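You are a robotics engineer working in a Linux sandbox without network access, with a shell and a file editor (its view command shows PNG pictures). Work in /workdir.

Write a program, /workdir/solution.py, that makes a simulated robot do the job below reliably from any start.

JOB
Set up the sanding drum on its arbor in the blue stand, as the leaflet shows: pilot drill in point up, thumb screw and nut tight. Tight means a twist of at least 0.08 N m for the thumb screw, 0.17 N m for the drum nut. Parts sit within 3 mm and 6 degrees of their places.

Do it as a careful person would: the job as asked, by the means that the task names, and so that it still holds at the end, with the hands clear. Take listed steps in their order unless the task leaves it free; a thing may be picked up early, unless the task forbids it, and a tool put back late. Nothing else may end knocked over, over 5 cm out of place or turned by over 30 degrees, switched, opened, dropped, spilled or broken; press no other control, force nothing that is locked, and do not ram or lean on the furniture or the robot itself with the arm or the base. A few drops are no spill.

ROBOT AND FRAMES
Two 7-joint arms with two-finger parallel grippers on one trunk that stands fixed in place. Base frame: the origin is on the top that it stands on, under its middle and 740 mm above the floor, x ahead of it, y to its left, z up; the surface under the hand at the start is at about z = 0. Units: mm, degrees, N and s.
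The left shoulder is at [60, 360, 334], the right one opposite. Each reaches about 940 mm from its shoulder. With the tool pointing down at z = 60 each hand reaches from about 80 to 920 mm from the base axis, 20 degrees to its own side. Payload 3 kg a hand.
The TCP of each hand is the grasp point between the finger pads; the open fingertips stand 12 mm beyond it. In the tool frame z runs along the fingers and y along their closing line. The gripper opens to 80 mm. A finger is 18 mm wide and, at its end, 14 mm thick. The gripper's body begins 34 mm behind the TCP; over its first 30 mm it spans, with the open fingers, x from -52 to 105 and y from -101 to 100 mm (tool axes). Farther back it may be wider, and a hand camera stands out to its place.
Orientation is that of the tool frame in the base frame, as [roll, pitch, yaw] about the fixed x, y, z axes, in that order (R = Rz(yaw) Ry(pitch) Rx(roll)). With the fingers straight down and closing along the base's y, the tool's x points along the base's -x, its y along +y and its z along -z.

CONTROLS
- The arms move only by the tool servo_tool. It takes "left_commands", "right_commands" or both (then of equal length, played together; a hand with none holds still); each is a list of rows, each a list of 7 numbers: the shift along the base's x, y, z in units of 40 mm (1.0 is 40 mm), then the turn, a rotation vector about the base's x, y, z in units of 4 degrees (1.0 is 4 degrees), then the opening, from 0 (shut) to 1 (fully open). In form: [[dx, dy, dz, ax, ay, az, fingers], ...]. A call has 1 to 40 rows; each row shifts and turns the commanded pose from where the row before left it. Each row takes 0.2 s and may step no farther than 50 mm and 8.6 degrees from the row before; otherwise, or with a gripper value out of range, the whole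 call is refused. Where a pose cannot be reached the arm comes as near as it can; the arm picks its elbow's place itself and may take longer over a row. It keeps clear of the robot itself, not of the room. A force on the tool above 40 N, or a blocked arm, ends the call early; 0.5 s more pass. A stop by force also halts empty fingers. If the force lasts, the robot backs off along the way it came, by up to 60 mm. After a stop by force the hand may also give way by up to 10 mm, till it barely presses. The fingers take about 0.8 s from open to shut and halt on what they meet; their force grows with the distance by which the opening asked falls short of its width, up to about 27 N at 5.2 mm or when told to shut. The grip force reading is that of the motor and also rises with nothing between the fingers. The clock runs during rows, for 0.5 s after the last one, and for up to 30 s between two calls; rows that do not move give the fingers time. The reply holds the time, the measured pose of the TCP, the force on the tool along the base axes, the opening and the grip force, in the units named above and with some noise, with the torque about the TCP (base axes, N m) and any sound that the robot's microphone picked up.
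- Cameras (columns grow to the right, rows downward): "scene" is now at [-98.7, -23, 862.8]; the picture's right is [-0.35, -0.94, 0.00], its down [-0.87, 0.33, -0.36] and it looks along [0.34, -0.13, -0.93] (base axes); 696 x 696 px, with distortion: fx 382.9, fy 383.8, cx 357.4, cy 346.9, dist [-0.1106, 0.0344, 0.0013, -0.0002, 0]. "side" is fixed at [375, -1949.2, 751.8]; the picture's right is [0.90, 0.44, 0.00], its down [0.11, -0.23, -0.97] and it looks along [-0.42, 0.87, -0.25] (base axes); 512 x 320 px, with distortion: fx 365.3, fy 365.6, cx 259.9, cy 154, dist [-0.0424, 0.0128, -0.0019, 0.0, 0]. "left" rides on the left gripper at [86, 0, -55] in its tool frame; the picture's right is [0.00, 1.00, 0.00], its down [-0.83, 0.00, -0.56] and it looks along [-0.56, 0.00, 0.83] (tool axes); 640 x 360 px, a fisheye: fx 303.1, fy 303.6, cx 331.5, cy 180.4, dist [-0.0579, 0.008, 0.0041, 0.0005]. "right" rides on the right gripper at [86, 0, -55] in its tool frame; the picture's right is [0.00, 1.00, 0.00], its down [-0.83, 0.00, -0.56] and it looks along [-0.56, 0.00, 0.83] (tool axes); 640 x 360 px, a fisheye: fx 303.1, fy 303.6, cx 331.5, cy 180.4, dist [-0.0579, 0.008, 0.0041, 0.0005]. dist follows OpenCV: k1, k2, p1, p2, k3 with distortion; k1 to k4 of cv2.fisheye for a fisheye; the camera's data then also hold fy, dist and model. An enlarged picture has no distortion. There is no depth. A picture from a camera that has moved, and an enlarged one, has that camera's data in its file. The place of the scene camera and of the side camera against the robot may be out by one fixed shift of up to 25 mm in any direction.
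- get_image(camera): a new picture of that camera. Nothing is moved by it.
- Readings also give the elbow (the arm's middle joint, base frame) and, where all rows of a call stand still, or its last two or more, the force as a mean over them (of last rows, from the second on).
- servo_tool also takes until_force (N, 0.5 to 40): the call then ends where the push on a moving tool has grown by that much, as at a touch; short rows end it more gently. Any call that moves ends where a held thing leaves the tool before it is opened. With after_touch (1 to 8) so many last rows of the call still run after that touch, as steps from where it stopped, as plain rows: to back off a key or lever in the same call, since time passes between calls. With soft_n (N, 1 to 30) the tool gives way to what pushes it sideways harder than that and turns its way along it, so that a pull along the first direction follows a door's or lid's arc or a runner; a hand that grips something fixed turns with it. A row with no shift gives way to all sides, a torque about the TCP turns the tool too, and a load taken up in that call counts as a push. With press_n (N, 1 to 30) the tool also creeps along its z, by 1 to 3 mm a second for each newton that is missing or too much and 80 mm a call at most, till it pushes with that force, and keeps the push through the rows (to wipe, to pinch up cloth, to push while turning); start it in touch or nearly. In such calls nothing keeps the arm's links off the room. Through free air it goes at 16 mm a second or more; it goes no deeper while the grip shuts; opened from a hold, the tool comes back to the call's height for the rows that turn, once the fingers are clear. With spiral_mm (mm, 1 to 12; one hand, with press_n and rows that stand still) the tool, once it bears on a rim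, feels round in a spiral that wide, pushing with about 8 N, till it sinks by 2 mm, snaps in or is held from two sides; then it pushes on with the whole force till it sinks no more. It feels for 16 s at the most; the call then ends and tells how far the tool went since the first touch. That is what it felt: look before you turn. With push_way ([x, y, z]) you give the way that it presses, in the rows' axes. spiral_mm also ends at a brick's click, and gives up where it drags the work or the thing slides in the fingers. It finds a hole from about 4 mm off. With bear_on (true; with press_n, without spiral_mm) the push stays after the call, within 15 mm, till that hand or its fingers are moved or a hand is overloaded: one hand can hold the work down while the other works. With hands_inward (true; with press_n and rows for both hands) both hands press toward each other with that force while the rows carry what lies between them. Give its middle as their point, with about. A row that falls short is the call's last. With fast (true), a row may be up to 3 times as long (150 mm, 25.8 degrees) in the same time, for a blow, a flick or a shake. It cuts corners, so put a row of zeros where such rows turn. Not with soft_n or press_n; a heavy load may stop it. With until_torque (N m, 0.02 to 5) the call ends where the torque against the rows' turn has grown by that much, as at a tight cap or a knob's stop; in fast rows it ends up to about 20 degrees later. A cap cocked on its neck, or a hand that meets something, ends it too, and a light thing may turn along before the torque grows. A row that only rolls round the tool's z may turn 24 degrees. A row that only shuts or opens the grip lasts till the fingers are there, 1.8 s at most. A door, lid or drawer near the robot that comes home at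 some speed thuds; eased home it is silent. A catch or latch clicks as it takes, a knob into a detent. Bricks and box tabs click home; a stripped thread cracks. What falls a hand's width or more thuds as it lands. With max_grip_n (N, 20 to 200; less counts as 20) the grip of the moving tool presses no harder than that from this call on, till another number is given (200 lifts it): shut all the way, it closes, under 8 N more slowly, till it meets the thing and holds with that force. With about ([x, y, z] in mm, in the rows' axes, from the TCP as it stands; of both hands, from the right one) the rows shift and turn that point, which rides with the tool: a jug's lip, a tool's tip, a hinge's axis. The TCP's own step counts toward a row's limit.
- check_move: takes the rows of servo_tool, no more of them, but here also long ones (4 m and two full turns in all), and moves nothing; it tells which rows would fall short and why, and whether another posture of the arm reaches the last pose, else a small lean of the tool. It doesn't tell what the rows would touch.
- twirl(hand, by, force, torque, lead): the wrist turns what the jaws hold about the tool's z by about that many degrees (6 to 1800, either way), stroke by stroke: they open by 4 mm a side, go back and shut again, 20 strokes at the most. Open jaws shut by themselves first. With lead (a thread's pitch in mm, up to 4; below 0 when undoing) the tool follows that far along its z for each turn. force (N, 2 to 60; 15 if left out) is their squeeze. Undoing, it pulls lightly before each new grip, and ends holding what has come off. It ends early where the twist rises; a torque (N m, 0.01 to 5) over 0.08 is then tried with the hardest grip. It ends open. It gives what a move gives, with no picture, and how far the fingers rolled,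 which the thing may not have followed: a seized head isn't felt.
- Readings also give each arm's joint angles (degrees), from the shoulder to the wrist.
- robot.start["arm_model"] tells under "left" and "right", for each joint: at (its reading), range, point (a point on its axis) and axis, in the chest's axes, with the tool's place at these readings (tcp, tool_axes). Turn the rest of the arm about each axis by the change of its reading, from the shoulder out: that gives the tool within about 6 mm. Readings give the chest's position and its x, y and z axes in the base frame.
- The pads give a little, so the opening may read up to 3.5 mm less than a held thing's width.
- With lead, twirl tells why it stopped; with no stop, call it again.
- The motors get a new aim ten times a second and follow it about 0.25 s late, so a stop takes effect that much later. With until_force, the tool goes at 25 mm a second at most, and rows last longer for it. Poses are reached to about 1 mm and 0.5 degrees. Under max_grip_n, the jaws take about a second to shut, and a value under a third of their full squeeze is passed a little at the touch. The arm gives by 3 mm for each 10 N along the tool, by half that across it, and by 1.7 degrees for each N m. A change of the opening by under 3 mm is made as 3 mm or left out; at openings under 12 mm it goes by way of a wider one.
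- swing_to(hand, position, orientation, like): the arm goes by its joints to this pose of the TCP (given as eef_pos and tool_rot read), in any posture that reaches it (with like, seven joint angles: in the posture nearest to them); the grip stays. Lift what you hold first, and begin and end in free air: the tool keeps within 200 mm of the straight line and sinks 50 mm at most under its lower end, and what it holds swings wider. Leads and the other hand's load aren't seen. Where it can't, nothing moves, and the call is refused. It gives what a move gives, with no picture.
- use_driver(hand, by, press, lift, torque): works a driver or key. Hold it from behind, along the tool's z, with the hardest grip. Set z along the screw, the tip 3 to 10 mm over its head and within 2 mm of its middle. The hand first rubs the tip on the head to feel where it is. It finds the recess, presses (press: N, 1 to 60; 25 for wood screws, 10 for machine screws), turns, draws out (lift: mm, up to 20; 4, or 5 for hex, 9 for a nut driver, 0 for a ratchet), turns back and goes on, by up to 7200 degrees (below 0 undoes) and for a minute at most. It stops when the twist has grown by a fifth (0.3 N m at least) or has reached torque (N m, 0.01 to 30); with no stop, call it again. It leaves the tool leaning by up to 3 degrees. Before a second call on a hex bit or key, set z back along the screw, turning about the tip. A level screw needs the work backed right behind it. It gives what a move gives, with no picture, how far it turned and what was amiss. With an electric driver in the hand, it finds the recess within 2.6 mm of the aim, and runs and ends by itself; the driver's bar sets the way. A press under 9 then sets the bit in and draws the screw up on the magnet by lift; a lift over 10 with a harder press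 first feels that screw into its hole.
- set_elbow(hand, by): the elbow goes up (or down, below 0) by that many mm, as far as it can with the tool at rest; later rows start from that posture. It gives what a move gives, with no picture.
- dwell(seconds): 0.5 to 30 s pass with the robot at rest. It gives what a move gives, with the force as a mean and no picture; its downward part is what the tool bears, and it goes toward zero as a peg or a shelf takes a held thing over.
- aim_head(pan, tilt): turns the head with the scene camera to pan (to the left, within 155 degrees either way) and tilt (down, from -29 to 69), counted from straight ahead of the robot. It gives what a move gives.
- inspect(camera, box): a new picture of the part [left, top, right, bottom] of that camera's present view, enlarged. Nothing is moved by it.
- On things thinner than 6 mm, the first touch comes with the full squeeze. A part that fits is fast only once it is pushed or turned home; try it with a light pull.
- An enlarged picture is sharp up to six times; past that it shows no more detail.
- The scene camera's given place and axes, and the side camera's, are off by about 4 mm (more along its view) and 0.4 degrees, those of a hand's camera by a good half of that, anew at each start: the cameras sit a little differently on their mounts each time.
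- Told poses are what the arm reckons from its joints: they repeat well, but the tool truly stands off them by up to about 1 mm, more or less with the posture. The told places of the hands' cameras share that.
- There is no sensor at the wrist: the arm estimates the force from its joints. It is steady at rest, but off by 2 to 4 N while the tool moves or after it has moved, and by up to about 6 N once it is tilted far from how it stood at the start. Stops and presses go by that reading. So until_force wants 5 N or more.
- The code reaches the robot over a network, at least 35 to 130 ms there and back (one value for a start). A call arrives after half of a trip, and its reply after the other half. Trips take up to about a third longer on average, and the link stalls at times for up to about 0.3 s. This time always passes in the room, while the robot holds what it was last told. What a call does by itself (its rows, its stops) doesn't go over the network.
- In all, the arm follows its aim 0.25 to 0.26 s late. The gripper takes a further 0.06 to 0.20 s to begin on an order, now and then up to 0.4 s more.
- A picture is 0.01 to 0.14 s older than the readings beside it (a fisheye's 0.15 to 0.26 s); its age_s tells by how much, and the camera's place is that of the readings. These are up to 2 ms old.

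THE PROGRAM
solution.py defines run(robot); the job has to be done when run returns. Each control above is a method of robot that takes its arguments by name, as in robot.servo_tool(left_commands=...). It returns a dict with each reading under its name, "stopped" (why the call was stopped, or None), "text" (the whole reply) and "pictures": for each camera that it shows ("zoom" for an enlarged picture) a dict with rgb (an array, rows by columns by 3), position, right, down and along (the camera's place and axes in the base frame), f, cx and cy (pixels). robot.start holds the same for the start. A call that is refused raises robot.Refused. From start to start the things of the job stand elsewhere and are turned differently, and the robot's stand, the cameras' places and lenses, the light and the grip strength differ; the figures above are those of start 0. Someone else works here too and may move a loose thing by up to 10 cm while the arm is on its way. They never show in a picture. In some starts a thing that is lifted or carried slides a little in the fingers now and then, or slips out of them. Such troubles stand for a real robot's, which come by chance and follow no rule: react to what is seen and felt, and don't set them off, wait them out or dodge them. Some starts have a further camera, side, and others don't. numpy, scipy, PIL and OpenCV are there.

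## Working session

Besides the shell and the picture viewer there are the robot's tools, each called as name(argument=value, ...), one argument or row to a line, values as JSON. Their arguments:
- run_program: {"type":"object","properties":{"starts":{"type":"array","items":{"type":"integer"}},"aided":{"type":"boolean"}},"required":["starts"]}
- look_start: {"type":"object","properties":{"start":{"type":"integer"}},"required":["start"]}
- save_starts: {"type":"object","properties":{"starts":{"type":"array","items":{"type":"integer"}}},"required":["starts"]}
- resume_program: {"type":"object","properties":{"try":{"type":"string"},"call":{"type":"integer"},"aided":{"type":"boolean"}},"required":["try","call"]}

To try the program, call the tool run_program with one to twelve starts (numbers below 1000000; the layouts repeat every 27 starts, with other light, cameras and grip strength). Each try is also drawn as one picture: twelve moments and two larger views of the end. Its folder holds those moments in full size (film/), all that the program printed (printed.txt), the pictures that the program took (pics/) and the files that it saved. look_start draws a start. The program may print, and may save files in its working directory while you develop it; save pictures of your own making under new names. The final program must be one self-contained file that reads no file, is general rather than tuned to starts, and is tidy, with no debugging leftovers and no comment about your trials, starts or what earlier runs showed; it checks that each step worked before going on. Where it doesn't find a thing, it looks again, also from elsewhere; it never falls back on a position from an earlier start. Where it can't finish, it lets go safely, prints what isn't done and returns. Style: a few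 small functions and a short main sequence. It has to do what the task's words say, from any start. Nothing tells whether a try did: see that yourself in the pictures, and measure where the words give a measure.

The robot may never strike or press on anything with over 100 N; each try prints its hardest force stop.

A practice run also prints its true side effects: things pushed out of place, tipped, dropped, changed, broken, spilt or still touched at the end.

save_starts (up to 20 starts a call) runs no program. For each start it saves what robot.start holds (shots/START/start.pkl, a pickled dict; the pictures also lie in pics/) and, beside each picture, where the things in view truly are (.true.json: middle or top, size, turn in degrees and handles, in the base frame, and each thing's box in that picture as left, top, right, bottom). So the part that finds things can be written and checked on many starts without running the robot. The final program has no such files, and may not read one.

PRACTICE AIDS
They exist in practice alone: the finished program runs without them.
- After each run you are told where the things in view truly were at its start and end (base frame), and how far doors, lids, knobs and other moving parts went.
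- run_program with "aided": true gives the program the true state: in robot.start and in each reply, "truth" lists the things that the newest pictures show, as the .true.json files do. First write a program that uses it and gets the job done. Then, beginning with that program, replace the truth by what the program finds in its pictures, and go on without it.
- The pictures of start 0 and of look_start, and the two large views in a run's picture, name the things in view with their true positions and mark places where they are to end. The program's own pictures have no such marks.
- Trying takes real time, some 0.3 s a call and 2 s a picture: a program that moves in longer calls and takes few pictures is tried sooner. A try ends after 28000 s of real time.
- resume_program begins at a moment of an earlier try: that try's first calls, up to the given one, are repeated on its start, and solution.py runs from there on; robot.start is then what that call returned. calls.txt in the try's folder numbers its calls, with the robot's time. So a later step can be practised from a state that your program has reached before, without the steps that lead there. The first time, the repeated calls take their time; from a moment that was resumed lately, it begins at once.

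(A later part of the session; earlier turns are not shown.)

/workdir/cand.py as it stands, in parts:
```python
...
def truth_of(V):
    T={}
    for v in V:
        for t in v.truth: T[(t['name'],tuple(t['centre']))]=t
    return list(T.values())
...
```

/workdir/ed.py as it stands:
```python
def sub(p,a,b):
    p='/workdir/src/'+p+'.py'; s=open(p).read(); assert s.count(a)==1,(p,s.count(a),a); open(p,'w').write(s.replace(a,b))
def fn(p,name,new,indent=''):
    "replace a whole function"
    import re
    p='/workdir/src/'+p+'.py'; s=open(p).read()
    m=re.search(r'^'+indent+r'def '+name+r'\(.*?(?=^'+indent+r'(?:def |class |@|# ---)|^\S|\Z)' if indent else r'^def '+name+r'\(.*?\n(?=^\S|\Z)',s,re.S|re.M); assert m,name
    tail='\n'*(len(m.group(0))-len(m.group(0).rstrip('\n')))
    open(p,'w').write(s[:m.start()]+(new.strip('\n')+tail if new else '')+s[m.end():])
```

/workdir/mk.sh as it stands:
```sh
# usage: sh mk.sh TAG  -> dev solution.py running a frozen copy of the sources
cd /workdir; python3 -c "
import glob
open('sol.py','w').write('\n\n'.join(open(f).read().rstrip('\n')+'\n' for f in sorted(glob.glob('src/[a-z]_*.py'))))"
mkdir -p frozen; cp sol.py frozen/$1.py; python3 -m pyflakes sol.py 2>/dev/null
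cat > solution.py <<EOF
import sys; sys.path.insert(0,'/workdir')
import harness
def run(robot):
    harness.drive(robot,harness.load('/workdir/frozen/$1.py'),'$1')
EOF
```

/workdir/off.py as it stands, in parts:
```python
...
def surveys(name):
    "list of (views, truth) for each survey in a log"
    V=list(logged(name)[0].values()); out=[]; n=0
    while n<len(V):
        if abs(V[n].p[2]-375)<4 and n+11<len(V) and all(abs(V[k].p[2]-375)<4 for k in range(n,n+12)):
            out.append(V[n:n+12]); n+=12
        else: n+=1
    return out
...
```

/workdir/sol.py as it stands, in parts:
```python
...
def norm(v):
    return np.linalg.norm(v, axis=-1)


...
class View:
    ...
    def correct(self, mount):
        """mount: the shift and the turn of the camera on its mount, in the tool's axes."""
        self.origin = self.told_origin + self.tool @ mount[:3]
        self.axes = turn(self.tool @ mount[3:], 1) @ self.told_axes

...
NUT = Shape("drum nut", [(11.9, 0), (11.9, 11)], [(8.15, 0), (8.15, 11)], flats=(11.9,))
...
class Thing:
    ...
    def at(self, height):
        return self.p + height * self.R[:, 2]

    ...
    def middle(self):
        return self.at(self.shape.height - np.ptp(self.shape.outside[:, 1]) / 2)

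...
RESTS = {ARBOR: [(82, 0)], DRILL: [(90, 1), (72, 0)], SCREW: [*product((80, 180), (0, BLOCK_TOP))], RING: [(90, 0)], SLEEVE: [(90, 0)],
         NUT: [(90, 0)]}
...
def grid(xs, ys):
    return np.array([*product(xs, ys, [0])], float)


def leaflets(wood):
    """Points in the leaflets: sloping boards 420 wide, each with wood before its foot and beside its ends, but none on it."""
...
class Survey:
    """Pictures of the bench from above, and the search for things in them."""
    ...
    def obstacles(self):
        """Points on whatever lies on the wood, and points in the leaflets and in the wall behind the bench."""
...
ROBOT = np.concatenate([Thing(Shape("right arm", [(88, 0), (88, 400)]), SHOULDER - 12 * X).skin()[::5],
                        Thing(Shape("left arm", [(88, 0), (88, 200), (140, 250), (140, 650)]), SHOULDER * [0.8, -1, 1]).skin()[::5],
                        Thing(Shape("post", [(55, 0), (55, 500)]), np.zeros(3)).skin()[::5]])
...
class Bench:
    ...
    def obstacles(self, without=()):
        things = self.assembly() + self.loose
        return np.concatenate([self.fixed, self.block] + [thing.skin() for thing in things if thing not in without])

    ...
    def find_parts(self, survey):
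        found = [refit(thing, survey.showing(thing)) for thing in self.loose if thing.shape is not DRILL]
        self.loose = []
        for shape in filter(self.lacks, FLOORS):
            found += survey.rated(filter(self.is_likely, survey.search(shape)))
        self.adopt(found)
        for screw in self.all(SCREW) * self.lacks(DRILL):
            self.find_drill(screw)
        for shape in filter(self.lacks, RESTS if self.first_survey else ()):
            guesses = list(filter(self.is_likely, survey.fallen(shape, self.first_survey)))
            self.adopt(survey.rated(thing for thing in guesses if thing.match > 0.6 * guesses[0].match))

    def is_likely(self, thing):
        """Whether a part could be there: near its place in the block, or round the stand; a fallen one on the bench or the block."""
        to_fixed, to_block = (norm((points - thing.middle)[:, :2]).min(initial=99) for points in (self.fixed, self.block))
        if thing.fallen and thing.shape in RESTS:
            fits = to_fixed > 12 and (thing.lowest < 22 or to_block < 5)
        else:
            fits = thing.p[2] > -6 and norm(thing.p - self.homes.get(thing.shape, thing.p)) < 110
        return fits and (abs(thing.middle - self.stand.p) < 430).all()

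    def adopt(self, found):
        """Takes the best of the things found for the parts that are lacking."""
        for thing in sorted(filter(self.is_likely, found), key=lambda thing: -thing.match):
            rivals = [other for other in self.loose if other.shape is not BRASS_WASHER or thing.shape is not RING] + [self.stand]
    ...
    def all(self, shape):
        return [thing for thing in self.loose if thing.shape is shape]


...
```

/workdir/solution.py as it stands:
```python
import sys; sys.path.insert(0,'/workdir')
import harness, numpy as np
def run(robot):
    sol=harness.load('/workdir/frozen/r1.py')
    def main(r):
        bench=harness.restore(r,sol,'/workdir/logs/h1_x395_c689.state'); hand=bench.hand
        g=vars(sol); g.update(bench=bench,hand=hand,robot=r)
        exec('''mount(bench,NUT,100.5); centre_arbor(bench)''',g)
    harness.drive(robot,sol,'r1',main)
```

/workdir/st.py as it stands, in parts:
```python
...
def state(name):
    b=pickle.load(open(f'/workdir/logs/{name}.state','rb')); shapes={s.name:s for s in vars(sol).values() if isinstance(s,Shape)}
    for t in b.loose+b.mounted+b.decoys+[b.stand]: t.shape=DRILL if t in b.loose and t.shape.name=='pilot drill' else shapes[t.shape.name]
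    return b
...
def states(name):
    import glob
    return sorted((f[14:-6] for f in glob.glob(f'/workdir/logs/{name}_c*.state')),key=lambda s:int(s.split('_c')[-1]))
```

View /workdir/v/a.png

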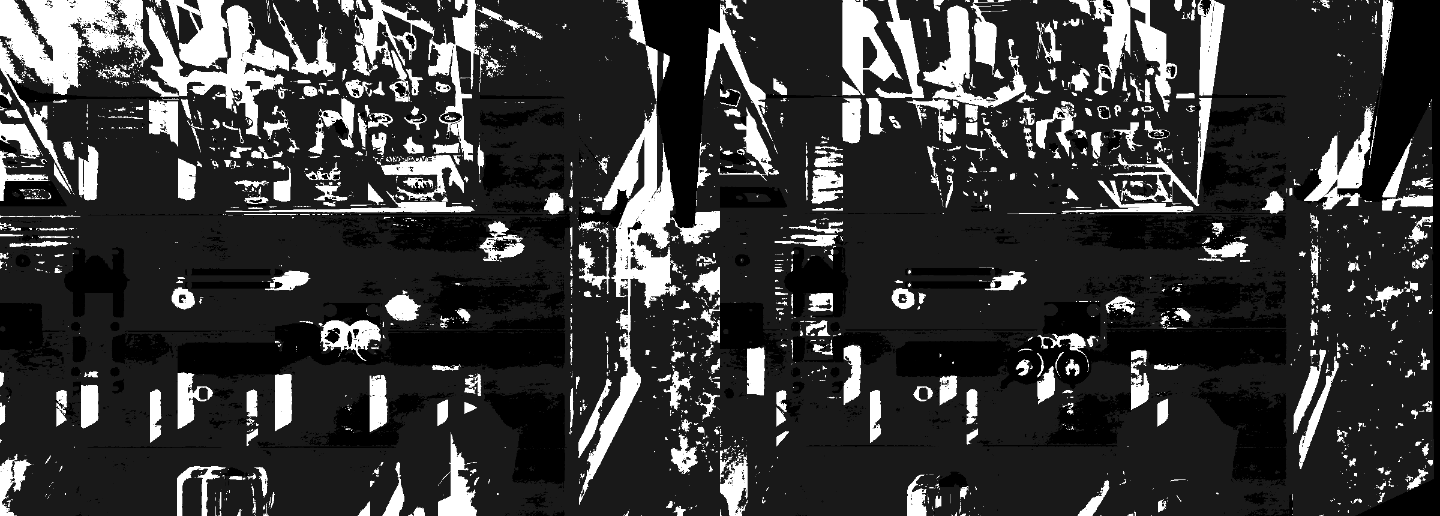

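```bash
cd /workdir && cat > /tmp/e.py <<'E'
import sys; sys.path.insert(0,'/workdir')
from ed import *
sub('c_survey','[:40])','[:200])')
fn('d_bench','is_likely','''
    def is_likely(self, thing):
        """Whether a part could be there: near its place in the block, or round the stand; a fallen one on the bench or the block."""
        bolts = self.stand.p + grid((-38, 38), (-28, 28)) @ self.stand.R.T
        to_fixed, to_block, to_bolt = (norm((points[points[:, 2] < 40] - thing.middle)[:, :2]).min(initial=99)
                                       for points in (self.fixed, self.block, bolts))
        if thing.fallen and thing.shape in RESTS:
            fits = thing.lowest < 22 or to_block < 5
        else:
            fits = thing.p[2] > -6 and norm(thing.p - self.homes.get(thing.shape, thing.p)) < 110
        return fits and to_fixed > 10 and (to_bolt > 6 or thing.shape is not NUT) and (abs(thing.middle - self.stand.p) < 430).all()
''',indent='    ')
E
python3 /tmp/e.py; cat tsv.py; cat > a.py <<'E'
from st import *
from cand import *
for name in 'g1_1 g1_2 g1_5 g1_9 g1_12 g1_14 g1_15 g1_16 h1_8 h1_11 h1_x331 h1_x395 h1_x480'.split():
    b=state(states(name)[1]); V=surveys(name)[0]
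    for v in V: v.correct(b.hand.mount)
    T=truth_of(V); t0=time.time()
    s=Survey(V); b.low,tall=s.obstacles(); b.fixed=np.concatenate([ROBOT,tall]); b.loose=[]; b.mounted=[]; b.first_survey=None; b.homes={}; b.find_drill=lambda s:None
    b.find_parts(s)
    print(name,len(b.loose),[(t.shape.name.split()[-1],round(t.match,2),round(min(norm(t.at(t.shape.height/2)-x['centre']) for x in T if x['name']==t.shape.name),1)) for t in b.loose],round(time.time()-t0),flush=True)
E
python3 a.py | sed 's/np.float64//g'
```

```text
"replay find_parts on logged surveys"
from cand import *
import sol
name=sys.argv[1]; b,S=each(name); ks=[int(k) for k in sys.argv[2:]]; first=Survey(S[0]); b0=b
for k in ks:
    T=truth_of(S[k]); b=copy(b0); b.loose=[]; b.decoys=[]
    st=[t for t in T if t['name'] in SHAPES and norm(np.array(t['centre'][:2])-b.stand.p[:2])<20 and t['centre'][2]>80]
    b.mounted=[Thing(s,b.stand.p) for s in PARTS[:len(st)]]; b.first_survey=first if k else None
    b.find_drill=lambda s:None
    s=Survey(S[k]); t0=time.process_time(); b.low,tall=s.obstacles(b.stand.p[0]+110); b.fixed=np.concatenate([ROBOT,tall]); b.find_parts(s)
    out=[]
    for t in b.loose:
        n=[x for x in T if x['name']==t.shape.name]; d=min([norm(t.at(t.shape.height/2)-x['centre']) for x in n],default=99)
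        out.append(f"{t.shape.name.split()[0 if 'wash' in t.shape.name else -1]} {t.match:.2f}"+(f" FALSE{t.p.round()} t{t.tilt:.0f}" if d>6 else ''))
    print(name,k,len(st),'%.0fs'%(time.process_time()-t0),out,'LACK',[s.name for s in set(PARTS) if b.lacks(s) and s is not DRILL],flush=True)
    for v in S[k]: v.fields={}
g1_1 9 [('washer', (0.96), (0.6)), ('screw', (0.86), (0.7)), ('nut', (0.82), (1.6)), ('ring', (0.78), (0.5)), ('arbor', (0.77), (0.1)), ('ring', (0.76), (0.8)), ('washer', (0.73), (1.5)), ('ring', (0.68), (0.4)), ('sleeve', (0.65), (0.3))] 49
g1_2 9 [('washer', (0.93), (0.7)), ('washer', (0.93), (0.6)), ('screw', (0.87), (0.2)), ('nut', (0.79), (1.2)), ('sleeve', (0.73), (0.8)), ('ring', (0.68), (0.3)), ('ring', (0.65), (0.5)), ('arbor', (0.65), (1.3)), ('ring', (0.61), (0.8))] 47
g1_5 9 [('washer', (0.94), (1.2)), ('washer', (0.93), (1.0)), ('screw', (0.86), (0.3)), ('ring', (0.82), (0.7)), ('nut', (0.81), (1.2)), ('sleeve', (0.76), (0.5)), ('ring', (0.73), (1.2)), ('ring', (0.73), (1.1)), ('arbor', (0.71), (0.4))] 49
g1_9 9 [('washer', (0.9), (4.3)), ('washer', (0.88), (0.6)), ('screw', (0.87), (0.6)), ('ring', (0.8), (0.4)), ('arbor', (0.78), (1.8)), ('sleeve', (0.75), (0.7)), ('nut', (0.74), (1.4)), ('ring', (0.72), (1.5)), ('ring', (0.71), (1.0))] 44
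g1_12 9 [('washer', (0.93), (1.3)), ('washer', (0.89), (1.4)), ('screw', (0.82), (0.3)), ('sleeve', (0.76), (0.9)), ('nut', (0.75), (1.3)), ('ring', (0.69), (1.3)), ('ring', (0.65), (1.1)), ('arbor', (0.65), (1.7)), ('ring', (0.63), (0.3))] 45
g1_14 9 [('washer', (0.94), (1.5)), ('washer', (0.9), (1.7)), ('screw', (0.86), (1.2)), ('sleeve', (0.77), (1.6)), ('ring', (0.74), (1.1)), ('ring', (0.73), (1.5)), ('arbor', (0.71), (1.8)), ('nut', (0.7), (0.9)), ('ring', (0.68), (0.9))] 44
g1_15 9 [('washer', (0.95), (0.8)), ('washer', (0.88), (0.8)), ('screw', (0.88), (1.0)), ('ring', (0.81), (0.4)), ('nut', (0.79), (1.2)), ('arbor', (0.66), (0.5)), ('ring', (0.66), (0.8)), ('ring', (0.6), (0.8)), ('sleeve', (0.53), (1.5))] 44
g1_16 9 [('washer', (0.9), (3.7)), ('screw', (0.86), (3.2)), ('nut', (0.75), (3.4)), ('ring', (0.73), (3.9)), ('sleeve', (0.73), (4.5)), ('washer', (0.69), (3.9)), ('ring', (0.69), (3.1)), ('ring', (0.69), (4.5)), ('arbor', (0.68), (3.7))] 40
h1_8 9 [('washer', (0.93), (1.0)), ('washer', (0.92), (1.3)), ('screw', (0.88), (0.6)), ('sleeve', (0.85), (0.5)), ('ring', (0.79), (0.9)), ('nut', (0.78), (2.3)), ('ring', (0.77), (0.3)), ('arbor', (0.7), (1.0)), ('ring', (0.46), (0.6))] 41
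h1_11 8 [('washer', (0.96), (0.6)), ('washer', (0.95), (2.1)), ('sleeve', (0.8), (1.1)), ('nut', (0.78), (2.0)), ('screw', (0.77), (1.1)), ('ring', (0.75), (0.9)), ('arbor', (0.71), (1.2)), ('ring', (0.68), (1.3))] 36
h1_x331 9 [('washer', (0.96), (0.7)), ('screw', (0.93), (0.3)), ('washer', (0.86), (0.7)), ('ring', (0.78), (0.1)), ('nut', (0.77), (2.1)), ('arbor', (0.73), (0.7)), ('ring', (0.72), (0.9)), ('sleeve', (0.69), (0.4)), ('ring', (0.53), (0.0))] 40
h1_x395 9 [('washer', (0.92), (1.3)), ('screw', (0.87), (1.0)), ('washer', (0.83), (2.1)), ('ring', (0.76), (0.7)), ('ring', (0.74), (0.6)), ('nut', (0.73), (1.0)), ('ring', (0.72), (0.1)), ('arbor', (0.72), (0.2)), ('sleeve', (0.71), (1.1))] 42
h1_x480 9 [('washer', (0.83), (2.7)), ('nut', (0.8), (0.9)), ('screw', (0.8), (1.4)), ('sleeve', (0.78), (0.7)), ('ring', (0.77), (0.8)), ('ring', (0.73), (0.4)), ('ring', (0.71), (1.0)), ('arbor', (0.59), (2.4)), ('washer', (0.5), (2.5))] 40Traceback (most recent call last):
  File "/tmp/e.py", line 3, in <module>
    sub('c_survey','[:40])','[:200])')
    ~~~^^^^^^^^^^^^^^^^^^^^^^^^^^^^^^^
  File "/workdir/ed.py", line 2, in sub
    p='/workdir/src/'+p+'.py'; s=open(p).read(); assert s.count(a)==1,(p,s.count(a),a); open(p,'w').write(s.replace(a,b))
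                                                        ^^^^^^^^^^^^^
AssertionError: ('/workdir/src/c_survey.py', 0, '[:40])')
```

```bash
cd /workdir && grep -n ":40\]" src/c_survey.py; grep -n -A9 "def is_likely" src/d_bench.py; grep -n -A13 "^def leaflets" src/c_survey.py; cat /tmp/e.py | head -8; ps aux --sort=-%cpu | head -4
```

```text
57:    return map(tuple, cells[np.argsort(-score[tuple(cells.T)])[:40]])
219:    def is_likely(self, thing):
220-        """Whether a part could be there: near its place in the block, or round the stand; a fallen one on the bench or the block."""
221-        to_fixed, to_block = (norm((points - thing.middle)[:, :2]).min(initial=99) for points in (self.fixed, self.block))
222-        if thing.fallen and thing.shape in RESTS:
223-            fits = to_fixed > 12 and (thing.lowest < 22 or to_block < 5)
224-        else:
225-            fits = thing.p[2] > -6 and norm(thing.p - self.homes.get(thing.shape, thing.p)) < 110
226-        return fits and (abs(thing.middle - self.stand.p) < 430).all()
227-
228-    def adopt(self, found):
121:def leaflets(wood):
122-    """Points in the leaflets: sloping boards 420 wide, each with wood before its foot and beside its ends, but none on it."""
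123-    board, turns = grid(range(-3, 194, 12), range(-210, 211, 14)), [turn(Z, yaw).T for yaw in range(-14, 15, 2)]
124-    across, ends = range(-208, 209, 2), [*range(-230, -211, 2), *range(212, 231, 2)]
125-    patches = (grid(range(-20, 0, 2), across), 0.7), (grid(range(1, 50, 2), ends), 0.3), (grid(range(1, 50, 2), across), -1)
126-    scores = np.array([sum(weight * stencil_mean(wood, patch @ R) for patch, weight in patches) for R in turns]) * (BENCH[..., 0] > 350)
127-    while scores.max() > 0.72:
128-        best, *cell = np.unravel_index(scores.argmax(), scores.shape)
129-        log('leaflet', BENCH[*cell], 2 * best - 14, scores.max())
130-        yield columns(BENCH[tuple(cell)] + (board @ turns[best])[:, :2], np.minimum(2 * board[:, 0] + 10, 270))
131-        scores[..., max(cell[1] - 400, 0):cell[1] + 400] = 0
132-
133-
134-class Survey:
import sys; sys.path.insert(0,'/workdir')
from ed import *
sub('c_survey','[:40])','[:200])')
fn('d_bench','is_likely','''
    def is_likely(self, thing):
        """Whether a part could be there: near its place in the block, or round the stand; a fallen one on the bench or the block."""
        bolts = self.stand.p + grid((-38, 38), (-28, 28)) @ self.stand.R.T
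        to_fixed, to_block, to_bolt = (norm((points[points[:, 2] < 40] - thing.middle)[:, :2]).min(initial=99)
USER       PID %CPU %MEM    VSZ   RSS TTY      STAT START   TIME COMMAND
root         1  0.3  0.3  67228 14092 ?        S<Ll Dec26   3:09 /process_api --firecracker-init --addr 0.0.0.0:2024 --max-ws-buffer-size 32768 --block-local-connections --log-vsock-port 5002 --control-vsock-port 5001 --listen-vsock-port 2024 --tcp-readiness-only --auth-required
root      8574  0.3  0.0      0     0 ?        I    Dec26   1:03 [kdamond.0]
```

```bash
cd /workdir && sed -i "s/'\[:40\])','\[:200\])'/'[:40]])','[:200]])'/" /tmp/e.py && python3 /tmp/e.py && grep -n ":200\]" src/c_survey.py && grep -c to_bolt src/d_bench.py && cat > a.py <<'E'
from st import *
from cand import *
b=state('r1_x363_c1'); S=surveys('r1_x363'); S0=surveys('h1_x395')
for V in (S0[0],*S[:3]):
    for v in V: v.correct(b.hand.mount)
b.first_survey=Survey(S0[0])
for V in (S[0],S[2]):
    s=Survey(V); b.low,tall=s.obstacles(); b.fixed=np.concatenate([ROBOT,tall]); b.loose=[]; b.decoys=[]; b.tried=[]
    b.find_parts(s); print([(t.shape.name,t.middle.round(),round(t.match,2)) for t in b.loose],flush=True)
for name in 'g1_14 h1_11 h1_x480'.split():
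    b=state(states(name)[1]); V=surveys(name)[0]
    for v in V: v.correct(b.hand.mount)
    T=truth_of(V); t0=time.time()
    s=Survey(V); b.low,tall=s.obstacles(); b.fixed=np.concatenate([ROBOT,tall]); b.loose=[]; b.mounted=[]; b.first_survey=None; b.homes={}; b.find_drill=lambda s:None
    b.find_parts(s)
    print(name,len(b.loose),[(t.shape.name.split()[-1],round(t.match,2),round(min(norm(t.at(t.shape.height/2)-x['centre']) for x in T if x['name']==t.shape.name),1)) for t in b.loose],round(time.time()-t0),flush=True)
E
python3 a.py | sed 's/np.float64//g'; cat summ.py
```

```text
57:    return map(tuple, cells[np.argsort(-score[tuple(cells.T)])[:200]])
2
[('drum nut', array([ 455., -526.,   12.]), (0.56))]
[('drum nut', array([ 454., -526.,   12.]), (0.5))]
g1_14 9 [('washer', (0.94), (1.5)), ('washer', (0.9), (1.7)), ('screw', (0.86), (1.2)), ('sleeve', (0.77), (1.6)), ('ring', (0.74), (1.1)), ('ring', (0.73), (1.5)), ('arbor', (0.71), (1.8)), ('nut', (0.7), (0.9)), ('ring', (0.68), (0.9))] 50
h1_11 8 [('washer', (0.96), (0.6)), ('washer', (0.95), (2.1)), ('sleeve', (0.8), (1.1)), ('nut', (0.78), (2.0)), ('screw', (0.77), (1.1)), ('ring', (0.75), (0.9)), ('arbor', (0.71), (1.2)), ('ring', (0.68), (1.3))] 56
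h1_x480 9 [('washer', (0.83), (2.7)), ('nut', (0.8), (0.9)), ('screw', (0.8), (1.4)), ('sleeve', (0.78), (0.7)), ('ring', (0.77), (0.8)), ('ring', (0.73), (0.4)), ('ring', (0.71), (1.0)), ('arbor', (0.59), (2.4)), ('washer', (0.5), (2.5))] 51
"python3 summ.py TAG: one short block per log"
import sys,glob,re
for f in sorted(glob.glob(f'/workdir/logs/{sys.argv[1]}_*.txt'),key=lambda f:(len(f),f)):
    L=open(f).read().split('\n'); out=[]; step='-'
    for i,l in enumerate(L):
        w=l.split()
        if len(w)<4: continue
        if w[3]=='STEP': step=''.join(x[:3] for x in w[5:] if not x[0].isdigit()) or 'clr'
        if w[3]=='PRINT' and 'set up' not in l: out.append(f"{w[0]} {w[1]} {w[2]} [{step}] "+re.sub(r'stopped in |\(right hand\)|the force on the tool|Trying again: |\(the readings.*|\(hand on.*','',' '.join(w[4:]))[:90])
        if w[3]=='put': out.append(f"{w[0]} [{step}] put down {w[5][1:]}")
        if l.startswith('Traceback'): out.append('CRASH '+' | '.join(x.strip() for x in L[i:] if x.startswith('  File') or x[:1].isalpha())[-260:])
    n=sum(' stroke ' in l for l in L)
    print(f.split('/')[-1][:-4],'DONE' if any('set up' in l for l in L) else 'NOT DONE',[l for l in L if l][-1][:60] if 'END' not in L[-2] else L[-2].split()[0],f"strokes {n} spirals {sum('twisted None' in l for l in L)} refused {sum('REFUSED' in l for l in L)}")
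    for o in out[:int(sys.argv[2]) if len(sys.argv)>2 else 8]: print('    ',o)
```

```bash
cd /workdir && sh mk.sh i1 && cp -r src src_i1
```

```text
(no output)
```

run_program(
  starts=[11,34,17,18,19,20,21],
  aided=true,
)

```text
start 11: the program ran to its end; ended at 1433 s after 766 calls; force stops 0; side effects: none; picture: runs/055_start11/film.png
truly, at the start (base frame, mm): sanding arbor middle [169.0, -107.0, 55.0], turned 148.0 degrees; pilot drill middle [255.0, -190.0, 59.0], turned 90.0 degrees; wide washer middle [334.0, -173.0, 2.0], turned 113.0 degrees; rubber ring middle [344.0, -551.0, 6.0], turned 159.0 degrees; rubber ring middle [397.0, -460.0, 6.0], turned -18.0 degrees; rubber ring middle [227.0, -535.0, 6.0], turned -143.0 degrees; sanding sleeve middle [174.0, -627.0, 18.0], turned 73.0 degrees; brass washer middle [408.0, -466.0, 14.0], turned 40.0 degrees; thumb screw middle [255.0, -240.0, 34.0], turned 90.0 degrees; drum nut middle [305.0, -489.0, 6.0], turned -69.0 degrees; leaflet middle [582.0, -421.0, 133.0], turned -88.0 degrees; spur plate middle [392.0, 40.0, 14.0], turned -90.0 degrees; inner plate middle [305.0, 40.0, 14.0], turned -90.0 degrees; lock collar middle [415.0, 167.0, 6.0], turned 90.0 degrees; leaflet middle [589.0, 275.0, 133.0], turned -90.0 degrees; lock collar middle [415.0, 225.0, 6.0], turned 90.0 degrees
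truly, at the end (base frame, mm): sanding arbor middle [305.0, -385.0, 110.0], turned -92.0 degrees; pilot drill middle [305.0, -385.0, 144.0], turned 45.0 degrees; wide washer middle [305.0, -385.0, 115.0], turned 111.0 degrees; rubber ring middle [305.0, -385.0, 123.0], turned 137.0 degrees; rubber ring middle [305.0, -385.0, 147.0], turned -49.0 degrees; sanding sleeve middle [305.0, -385.0, 135.0], turned 110.0 degrees; brass washer middle [305.0, -385.0, 154.0], turned -107.0 degrees; thumb screw middle [305.0, -400.0, 97.0], turned 178.0 degrees; drum nut middle [305.0, -385.0, 161.0], turned -74.0 degrees; leaflet middle [582.0, -421.0, 133.0], turned -88.0 degrees
Trying again: no rubber ring was found
Trying again: stopped (right hand): the held thing left the tool; the commanded pose is now the measured one
The sanding drum is set up.
/workdir/logs/i1_11

start 34: the program ran to its end; ended at 1579 s after 791 calls; force stops 0; side effects: none; picture: runs/055_start34/film.png
truly, at the start (base frame, mm): sanding arbor middle [331.0, -81.0, 55.0], turned 160.0 degrees; pilot drill middle [205.0, 10.0, 59.0], turned 90.0 degrees; wide washer middle [301.0, 96.0, 8.0], turned 82.0 degrees; rubber ring middle [287.0, -266.0, 6.0], turned -37.0 degrees; rubber ring middle [269.0, -359.0, 6.0], turned -89.0 degrees; rubber ring middle [197.0, -346.0, 6.0], turned 131.0 degrees; sanding sleeve middle [389.0, -437.0, 18.0], turned 27.0 degrees; brass washer middle [137.0, 65.0, 2.0], turned 157.0 degrees; thumb screw middle [205.0, -40.0, 34.0], turned 90.0 degrees; drum nut middle [318.0, -361.0, 6.0], turned 174.0 degrees; leaflet middle [540.0, -178.0, 133.0], turned -90.0 degrees
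truly, at the end (base frame, mm): sanding arbor middle [255.0, -185.0, 110.0], turned -91.0 degrees; pilot drill middle [255.0, -185.0, 144.0], turned 55.0 degrees; wide washer middle [255.0, -185.0, 115.0], turned 127.0 degrees; rubber ring middle [255.0, -185.0, 147.0], turned -19.0 degrees; rubber ring middle [255.0, -185.0, 123.0], turned -68.0 degrees; rubber ring middle [255.0, -185.0, 135.0], turned 129.0 degrees; sanding sleeve middle [256.0, -185.0, 135.0], turned 11.0 degrees; brass washer middle [255.0, -185.0, 154.0], turned 163.0 degrees; thumb screw middle [255.0, -201.0, 97.0], turned 179.0 degrees; drum nut middle [255.0, -185.0, 161.0], turned 160.0 degrees; leaflet middle [540.0, -178.0, 133.0], turned -90.0 degrees
Trying again: the wide washer is not between the fingers
Trying again: something is in the fingers' way at the rubber ring
Trying again: something is in the fingers' way at the rubber ring
Trying again: the arm does not reach its aim
The sanding drum is set up.
/workdir/logs/i1_x395

start 17: the program ran to its end; ended at 1185 s after 632 calls; force stops 0; side effects: none; picture: runs/055_start17/film.png
truly, at the start (base frame, mm): sanding arbor middle [478.0, -157.0, 55.0], turned -51.0 degrees; pilot drill middle [305.0, 60.0, 59.0], turned 90.0 degrees; wide washer middle [376.0, 32.0, 2.0], turned 98.0 degrees; rubber ring middle [456.0, -84.0, 6.0], turned 34.0 degrees; rubber ring middle [364.0, -335.0, 6.0], turned 28.0 degrees; rubber ring middle [129.0, -61.0, 6.0], turned 18.0 degrees; sanding sleeve middle [254.0, -251.0, 18.0], turned 14.0 degrees; brass washer middle [242.0, -56.0, 2.0], turned -11.0 degrees; thumb screw middle [305.0, 10.0, 34.0], turned 90.0 degrees; drum nut middle [350.0, -440.0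, 6.0], turned -121.0 degrees; leaflet middle [634.0, -97.0, 133.0], turned -91.0 degrees
truly, at the end (base frame, mm): sanding arbor middle [355.0, -135.0, 110.0], turned -90.0 degrees; pilot drill middle [355.0, -135.0, 144.0], turned 132.0 degrees; wide washer middle [355.0, -135.0, 115.0], turned 80.0 degrees; rubber ring middle [355.0, -135.0, 147.0], turned 28.0 degrees; rubber ring middle [355.0, -135.0, 135.0], turned 23.0 degrees; sanding sleeve middle [355.0, -135.0, 135.0], turned -6.0 degrees; brass washer middle [355.0, -136.0, 154.0], turned -24.0 degrees; thumb screw middle [355.0, -151.0, 97.0], turned 180.0 degrees; drum nut middle [355.0, -135.0, 161.0], turned -151.0 degrees
The sanding drum is set up.
/workdir/logs/i1_x392

start 18: the program ran to its end; ended at 1185 s after 651 calls; force stops 2, the hardest at 40 N; side effects: none; picture: runs/055_start18/film.png
truly, at the start (base frame, mm): sanding arbor middle [374.0, -28.0, 55.0], turned -136.0 degrees; pilot drill middle [305.0, 60.0, 59.0], turned 90.0 degrees; wide washer middle [389.0, 148.0, 2.0], turned 98.0 degrees; rubber ring middle [340.0, -380.0, 6.0], turned -119.0 degrees; rubber ring middle [478.0, -124.0, 6.0], turned -166.0 degrees; rubber ring middle [312.0, -225.0, 6.0], turned -114.0 degrees; sanding sleeve middle [213.0, -192.0, 18.0], turned 30.0 degrees; brass washer middle [285.0, -105.0, 2.0], turned -117.0 degrees; thumb screw middle [305.0, 10.0, 34.0], turned 90.0 degrees; drum nut middle [418.0, -292.0, 6.0], turned -76.0 degrees; leaflet middle [645.0, -98.0, 133.0], turned -91.0 degrees; spur plate middle [442.0, 290.0, 14.0], turned -90.0 degrees; inner plate middle [355.0, 290.0, 14.0], turned -90.0 degrees; lock collar middle [465.0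, 417.0, 6.0], turned 90.0 degrees; inner plate middle [280.0, 290.0, 14.0], turned -90.0 degrees
truly, at the end (base frame, mm): sanding arbor middle [355.0, -135.0, 110.0], turned -90.0 degrees; pilot drill middle [355.0, -135.0, 144.0], turned 110.0 degrees; wide washer middle [355.0, -135.0, 115.0], turned -140.0 degrees; rubber ring middle [355.0, -135.0, 147.0], turned -175.0 degrees; rubber ring middle [355.0, -135.0, 135.0], turned -125.0 degrees; sanding sleeve middle [355.0, -136.0, 135.0], turned 17.0 degrees; brass washer middle [355.0, -135.0, 154.0], turned -126.0 degrees; thumb screw middle [355.0, -151.0, 97.0], turned 0.0 degrees; drum nut middle [355.0, -135.0, 161.0], turned -138.0 degrees; pin link middle [265.0, 760.0, 29.0], turned -90.0 degrees; chain roller middle [250.0, 621.0, 13.0], turned 90.0 degrees
The sanding drum is set up.
/workdir/logs/i1_x606

start 19: the program ran to its end; ended at 1233 s after 649 calls; force stops 1, the hardest at 40 N; side effects: none; picture: runs/055_start19/film.png
truly, at the start (base frame, mm): sanding arbor middle [553.0, 153.0, 55.0], turned -39.0 degrees; pilot drill middle [305.0, 60.0, 59.0], turned 90.0 degrees; wide washer middle [490.0, 85.0, 2.0], turned 90.0 degrees; rubber ring middle [263.0, -259.0, 6.0], turned 58.0 degrees; rubber ring middle [233.0, -163.0, 6.0], turned 135.0 degrees; rubber ring middle [463.0, -178.0, 6.0], turned -123.0 degrees; sanding sleeve middle [272.0, -380.0, 18.0], turned -135.0 degrees; brass washer middle [203.0, 24.0, 2.0], turned -56.0 degrees; thumb screw middle [305.0, 10.0, 34.0], turned 90.0 degrees; drum nut middle [397.0, -319.0, 6.0], turned -77.0 degrees; leaflet middle [626.0, -216.0, 133.0], turned -95.0 degrees; spur plate middle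 [442.0, 290.0, 14.0], turned -90.0 degrees; inner plate middle [355.0, 290.0, 14.0], turned -90.0 degrees; inner plate middle [280.0, 290.0, 14.0], turned -90.0 degrees
truly, at the end (base frame, mm): sanding arbor middle [355.0, -135.0, 110.0], turned -91.0 degrees; pilot drill middle [355.0, -135.0, 144.0], turned 68.0 degrees; wide washer middle [355.0, -135.0, 115.0], turned 71.0 degrees; rubber ring middle [355.0, -135.0, 147.0], turned 19.0 degrees; rubber ring middle [355.0, -135.0, 135.0], turned 90.0 degrees; rubber ring middle [355.0, -135.0, 123.0], turned -152.0 degrees; sanding sleeve middle [355.0, -135.0, 135.0], turned 173.0 degrees; brass washer middle [355.0, -135.0, 154.0], turned -87.0 degrees; thumb screw middle [355.0, -150.0, 97.0], turned -1.0 degrees; drum nut middle [355.0, -135.0, 161.0], turned -143.0 degrees; leaflet middle [626.0, -216.0, 133.0], turned -95.0 degrees; pin link middle [265.0, 760.0, 29.0], turned -90.0 degrees; chain roller middle [250.0, 621.0, 13.0], turned 90.0 degrees
Trying again: the sanding sleeve has moved
The sanding drum is set up.
/workdir/logs/i1_x470

start 20: the program ran to its end; ended at 1436 s after 738 calls; force stops 0; side effects: none; picture: runs/055_start20/film.png
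truly, at the start (base frame, mm): sanding arbor middle [345.0, 235.0, 55.0], turned -142.0 degrees; pilot drill middle [255.0, 110.0, 59.0], turned 90.0 degrees; wide washer middle [329.0, 35.0, 2.0], turned 113.0 degrees; rubber ring middle [364.0, -223.0, 6.0], turned -85.0 degrees; rubber ring middle [410.0, -317.0, 6.0], turned -39.0 degrees; rubber ring middle [437.0, 26.0, 6.0], turned -11.0 degrees; sanding sleeve middle [192.0, 8.0, 18.0], turned 159.0 degrees; brass washer middle [505.0, 177.0, 2.0], turned 101.0 degrees; thumb screw middle [255.0, 60.0, 34.0], turned 90.0 degrees; drum nut middle [254.0, -298.0, 6.0], turned 86.0 degrees; leaflet middle [590.0, -95.0, 133.0], turned -92.0 degrees; spur plate middle [392.0, 340.0, 14.0], turned -90.0 degrees; inner plate middle [305.0, 340.0, 14.0], turned -90.0 degrees; lock collar middle [415.0, 467.0, 6.0], turned 90.0 degrees; leaflet middle [589.0, 575.0, 133.0], turned -90.0 degrees; inner plate middle [230.0, 340.0, 14.0], turned -90.0 degrees
truly, at the end (base frame, mm): sanding arbor middle [305.0, -85.0, 110.0], turned -92.0 degrees; pilot drill middle [305.0, -85.0, 144.0], turned 16.0 degrees; wide washer middle [305.0, -85.0, 115.0], turned -13.0 degrees; rubber ring middle [305.0, -85.0, 147.0], turned -104.0 degrees; rubber ring middle [305.0, -85.0, 135.0], turned -38.0 degrees; rubber ring middle [305.0, -85.0, 123.0], turned -10.0 degrees; sanding sleeve middle [305.0, -85.0, 135.0], turned 158.0 degrees; brass washer middle [305.0, -84.0, 154.0], turned 123.0 degrees; thumb screw middle [304.0, -101.0, 97.0], turned -2.0 degrees; pin link middle [215.0, 810.0, 29.0], turned -90.0 degrees
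Trying again: stopped in row 7 (right hand): the held thing left the tool; the commanded pose is now the measured one
Trying again: stopped (right hand): the held thing left the tool; the commanded pose is now the measured one
Trying again: the rubber ring has moved
Trying again: the brass washer is not between the fingers
The sanding drum is set up.
/workdir/logs/i1_x600

start 21: the program ran to its end; ended at 543 s after 221 calls; force stops 0; side effects: none; picture: runs/055_start21/film.png
truly, at the start (base frame, mm): sanding arbor middle [158.0, -64.0, 55.0], turned 82.0 degrees; pilot drill middle [255.0, 110.0, 59.0], turned 90.0 degrees; wide washer middle [341.0, 197.0, 2.0], turned 102.0 degrees; rubber ring middle [403.0, -254.0, 6.0], turned -126.0 degrees; rubber ring middle [328.0, -227.0, 6.0], turned -75.0 degrees; rubber ring middle [207.0, -193.0, 6.0], turned -91.0 degrees; sanding sleeve middle [395.0, -125.0, 18.0], turned -63.0 degrees; brass washer middle [322.0, -48.0, 14.0], turned 11.0 degrees; thumb screw middle [255.0, 60.0, 34.0], turned 90.0 degrees; drum nut middle [314.0, 8.0, 6.0], turned -39.0 degrees; leaflet middle [583.0, -79.0, 133.0], turned -89.0 degrees; spur plate middle [392.0, 340.0, 14.0], turned -90.0 degrees; inner plate middle [305.0, 340.0, 14.0], turned -90.0 degrees; lock collar middle [415.0, 467.0, 6.0], turned 90.0 degrees; inner plate middle [230.0, 340.0, 14.0], turned -90.0 degrees
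truly, at the end (base frame, mm): sanding arbor middle [158.0, -64.0, 55.0], turned 82.0 degrees; pilot drill middle [255.0, 110.0, 59.0], turned 90.0 degrees; wide washer middle [341.0, 197.0, 2.0], turned 102.0 degrees; rubber ring middle [403.0, -254.0, 6.0], turned -126.0 degrees; rubber ring middle [328.0, -227.0, 6.0], turned -75.0 degrees; rubber ring middle [207.0, -193.0, 6.0], turned -91.0 degrees; sanding sleeve middle [417.0, -29.0, 18.0], turned -59.0 degrees; brass washer middle [322.0, -48.0, 14.0], turned 11.0 degrees; thumb screw middle [255.0, 60.0, 34.0], turned 90.0 degrees; drum nut middle [383.0, -392.0, 6.0], turned -120.0 degrees; pin link middle [215.0, 810.0, 29.0], turned -90.0 degrees; chain roller middle [200.0, 671.0, 13.0], turned 90.0 degrees; chain roller middle [200.0, 607.0, 13.0], turned 90.0 degrees
Trying again: something is in the fingers' way at the brass washer
Trying again: something is in the fingers' way at the brass washer
Trying again: something is in the fingers' way at the brass washer
Stopped: something is in the fingers' way at the brass washer. Not done: sanding arbor, pilot drill, thumb screw, wide washer, rubber ring, rubber ring, rubber ring, sanding sleeve, brass washer, drum nut
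/workdir/logs/i1_x520
```

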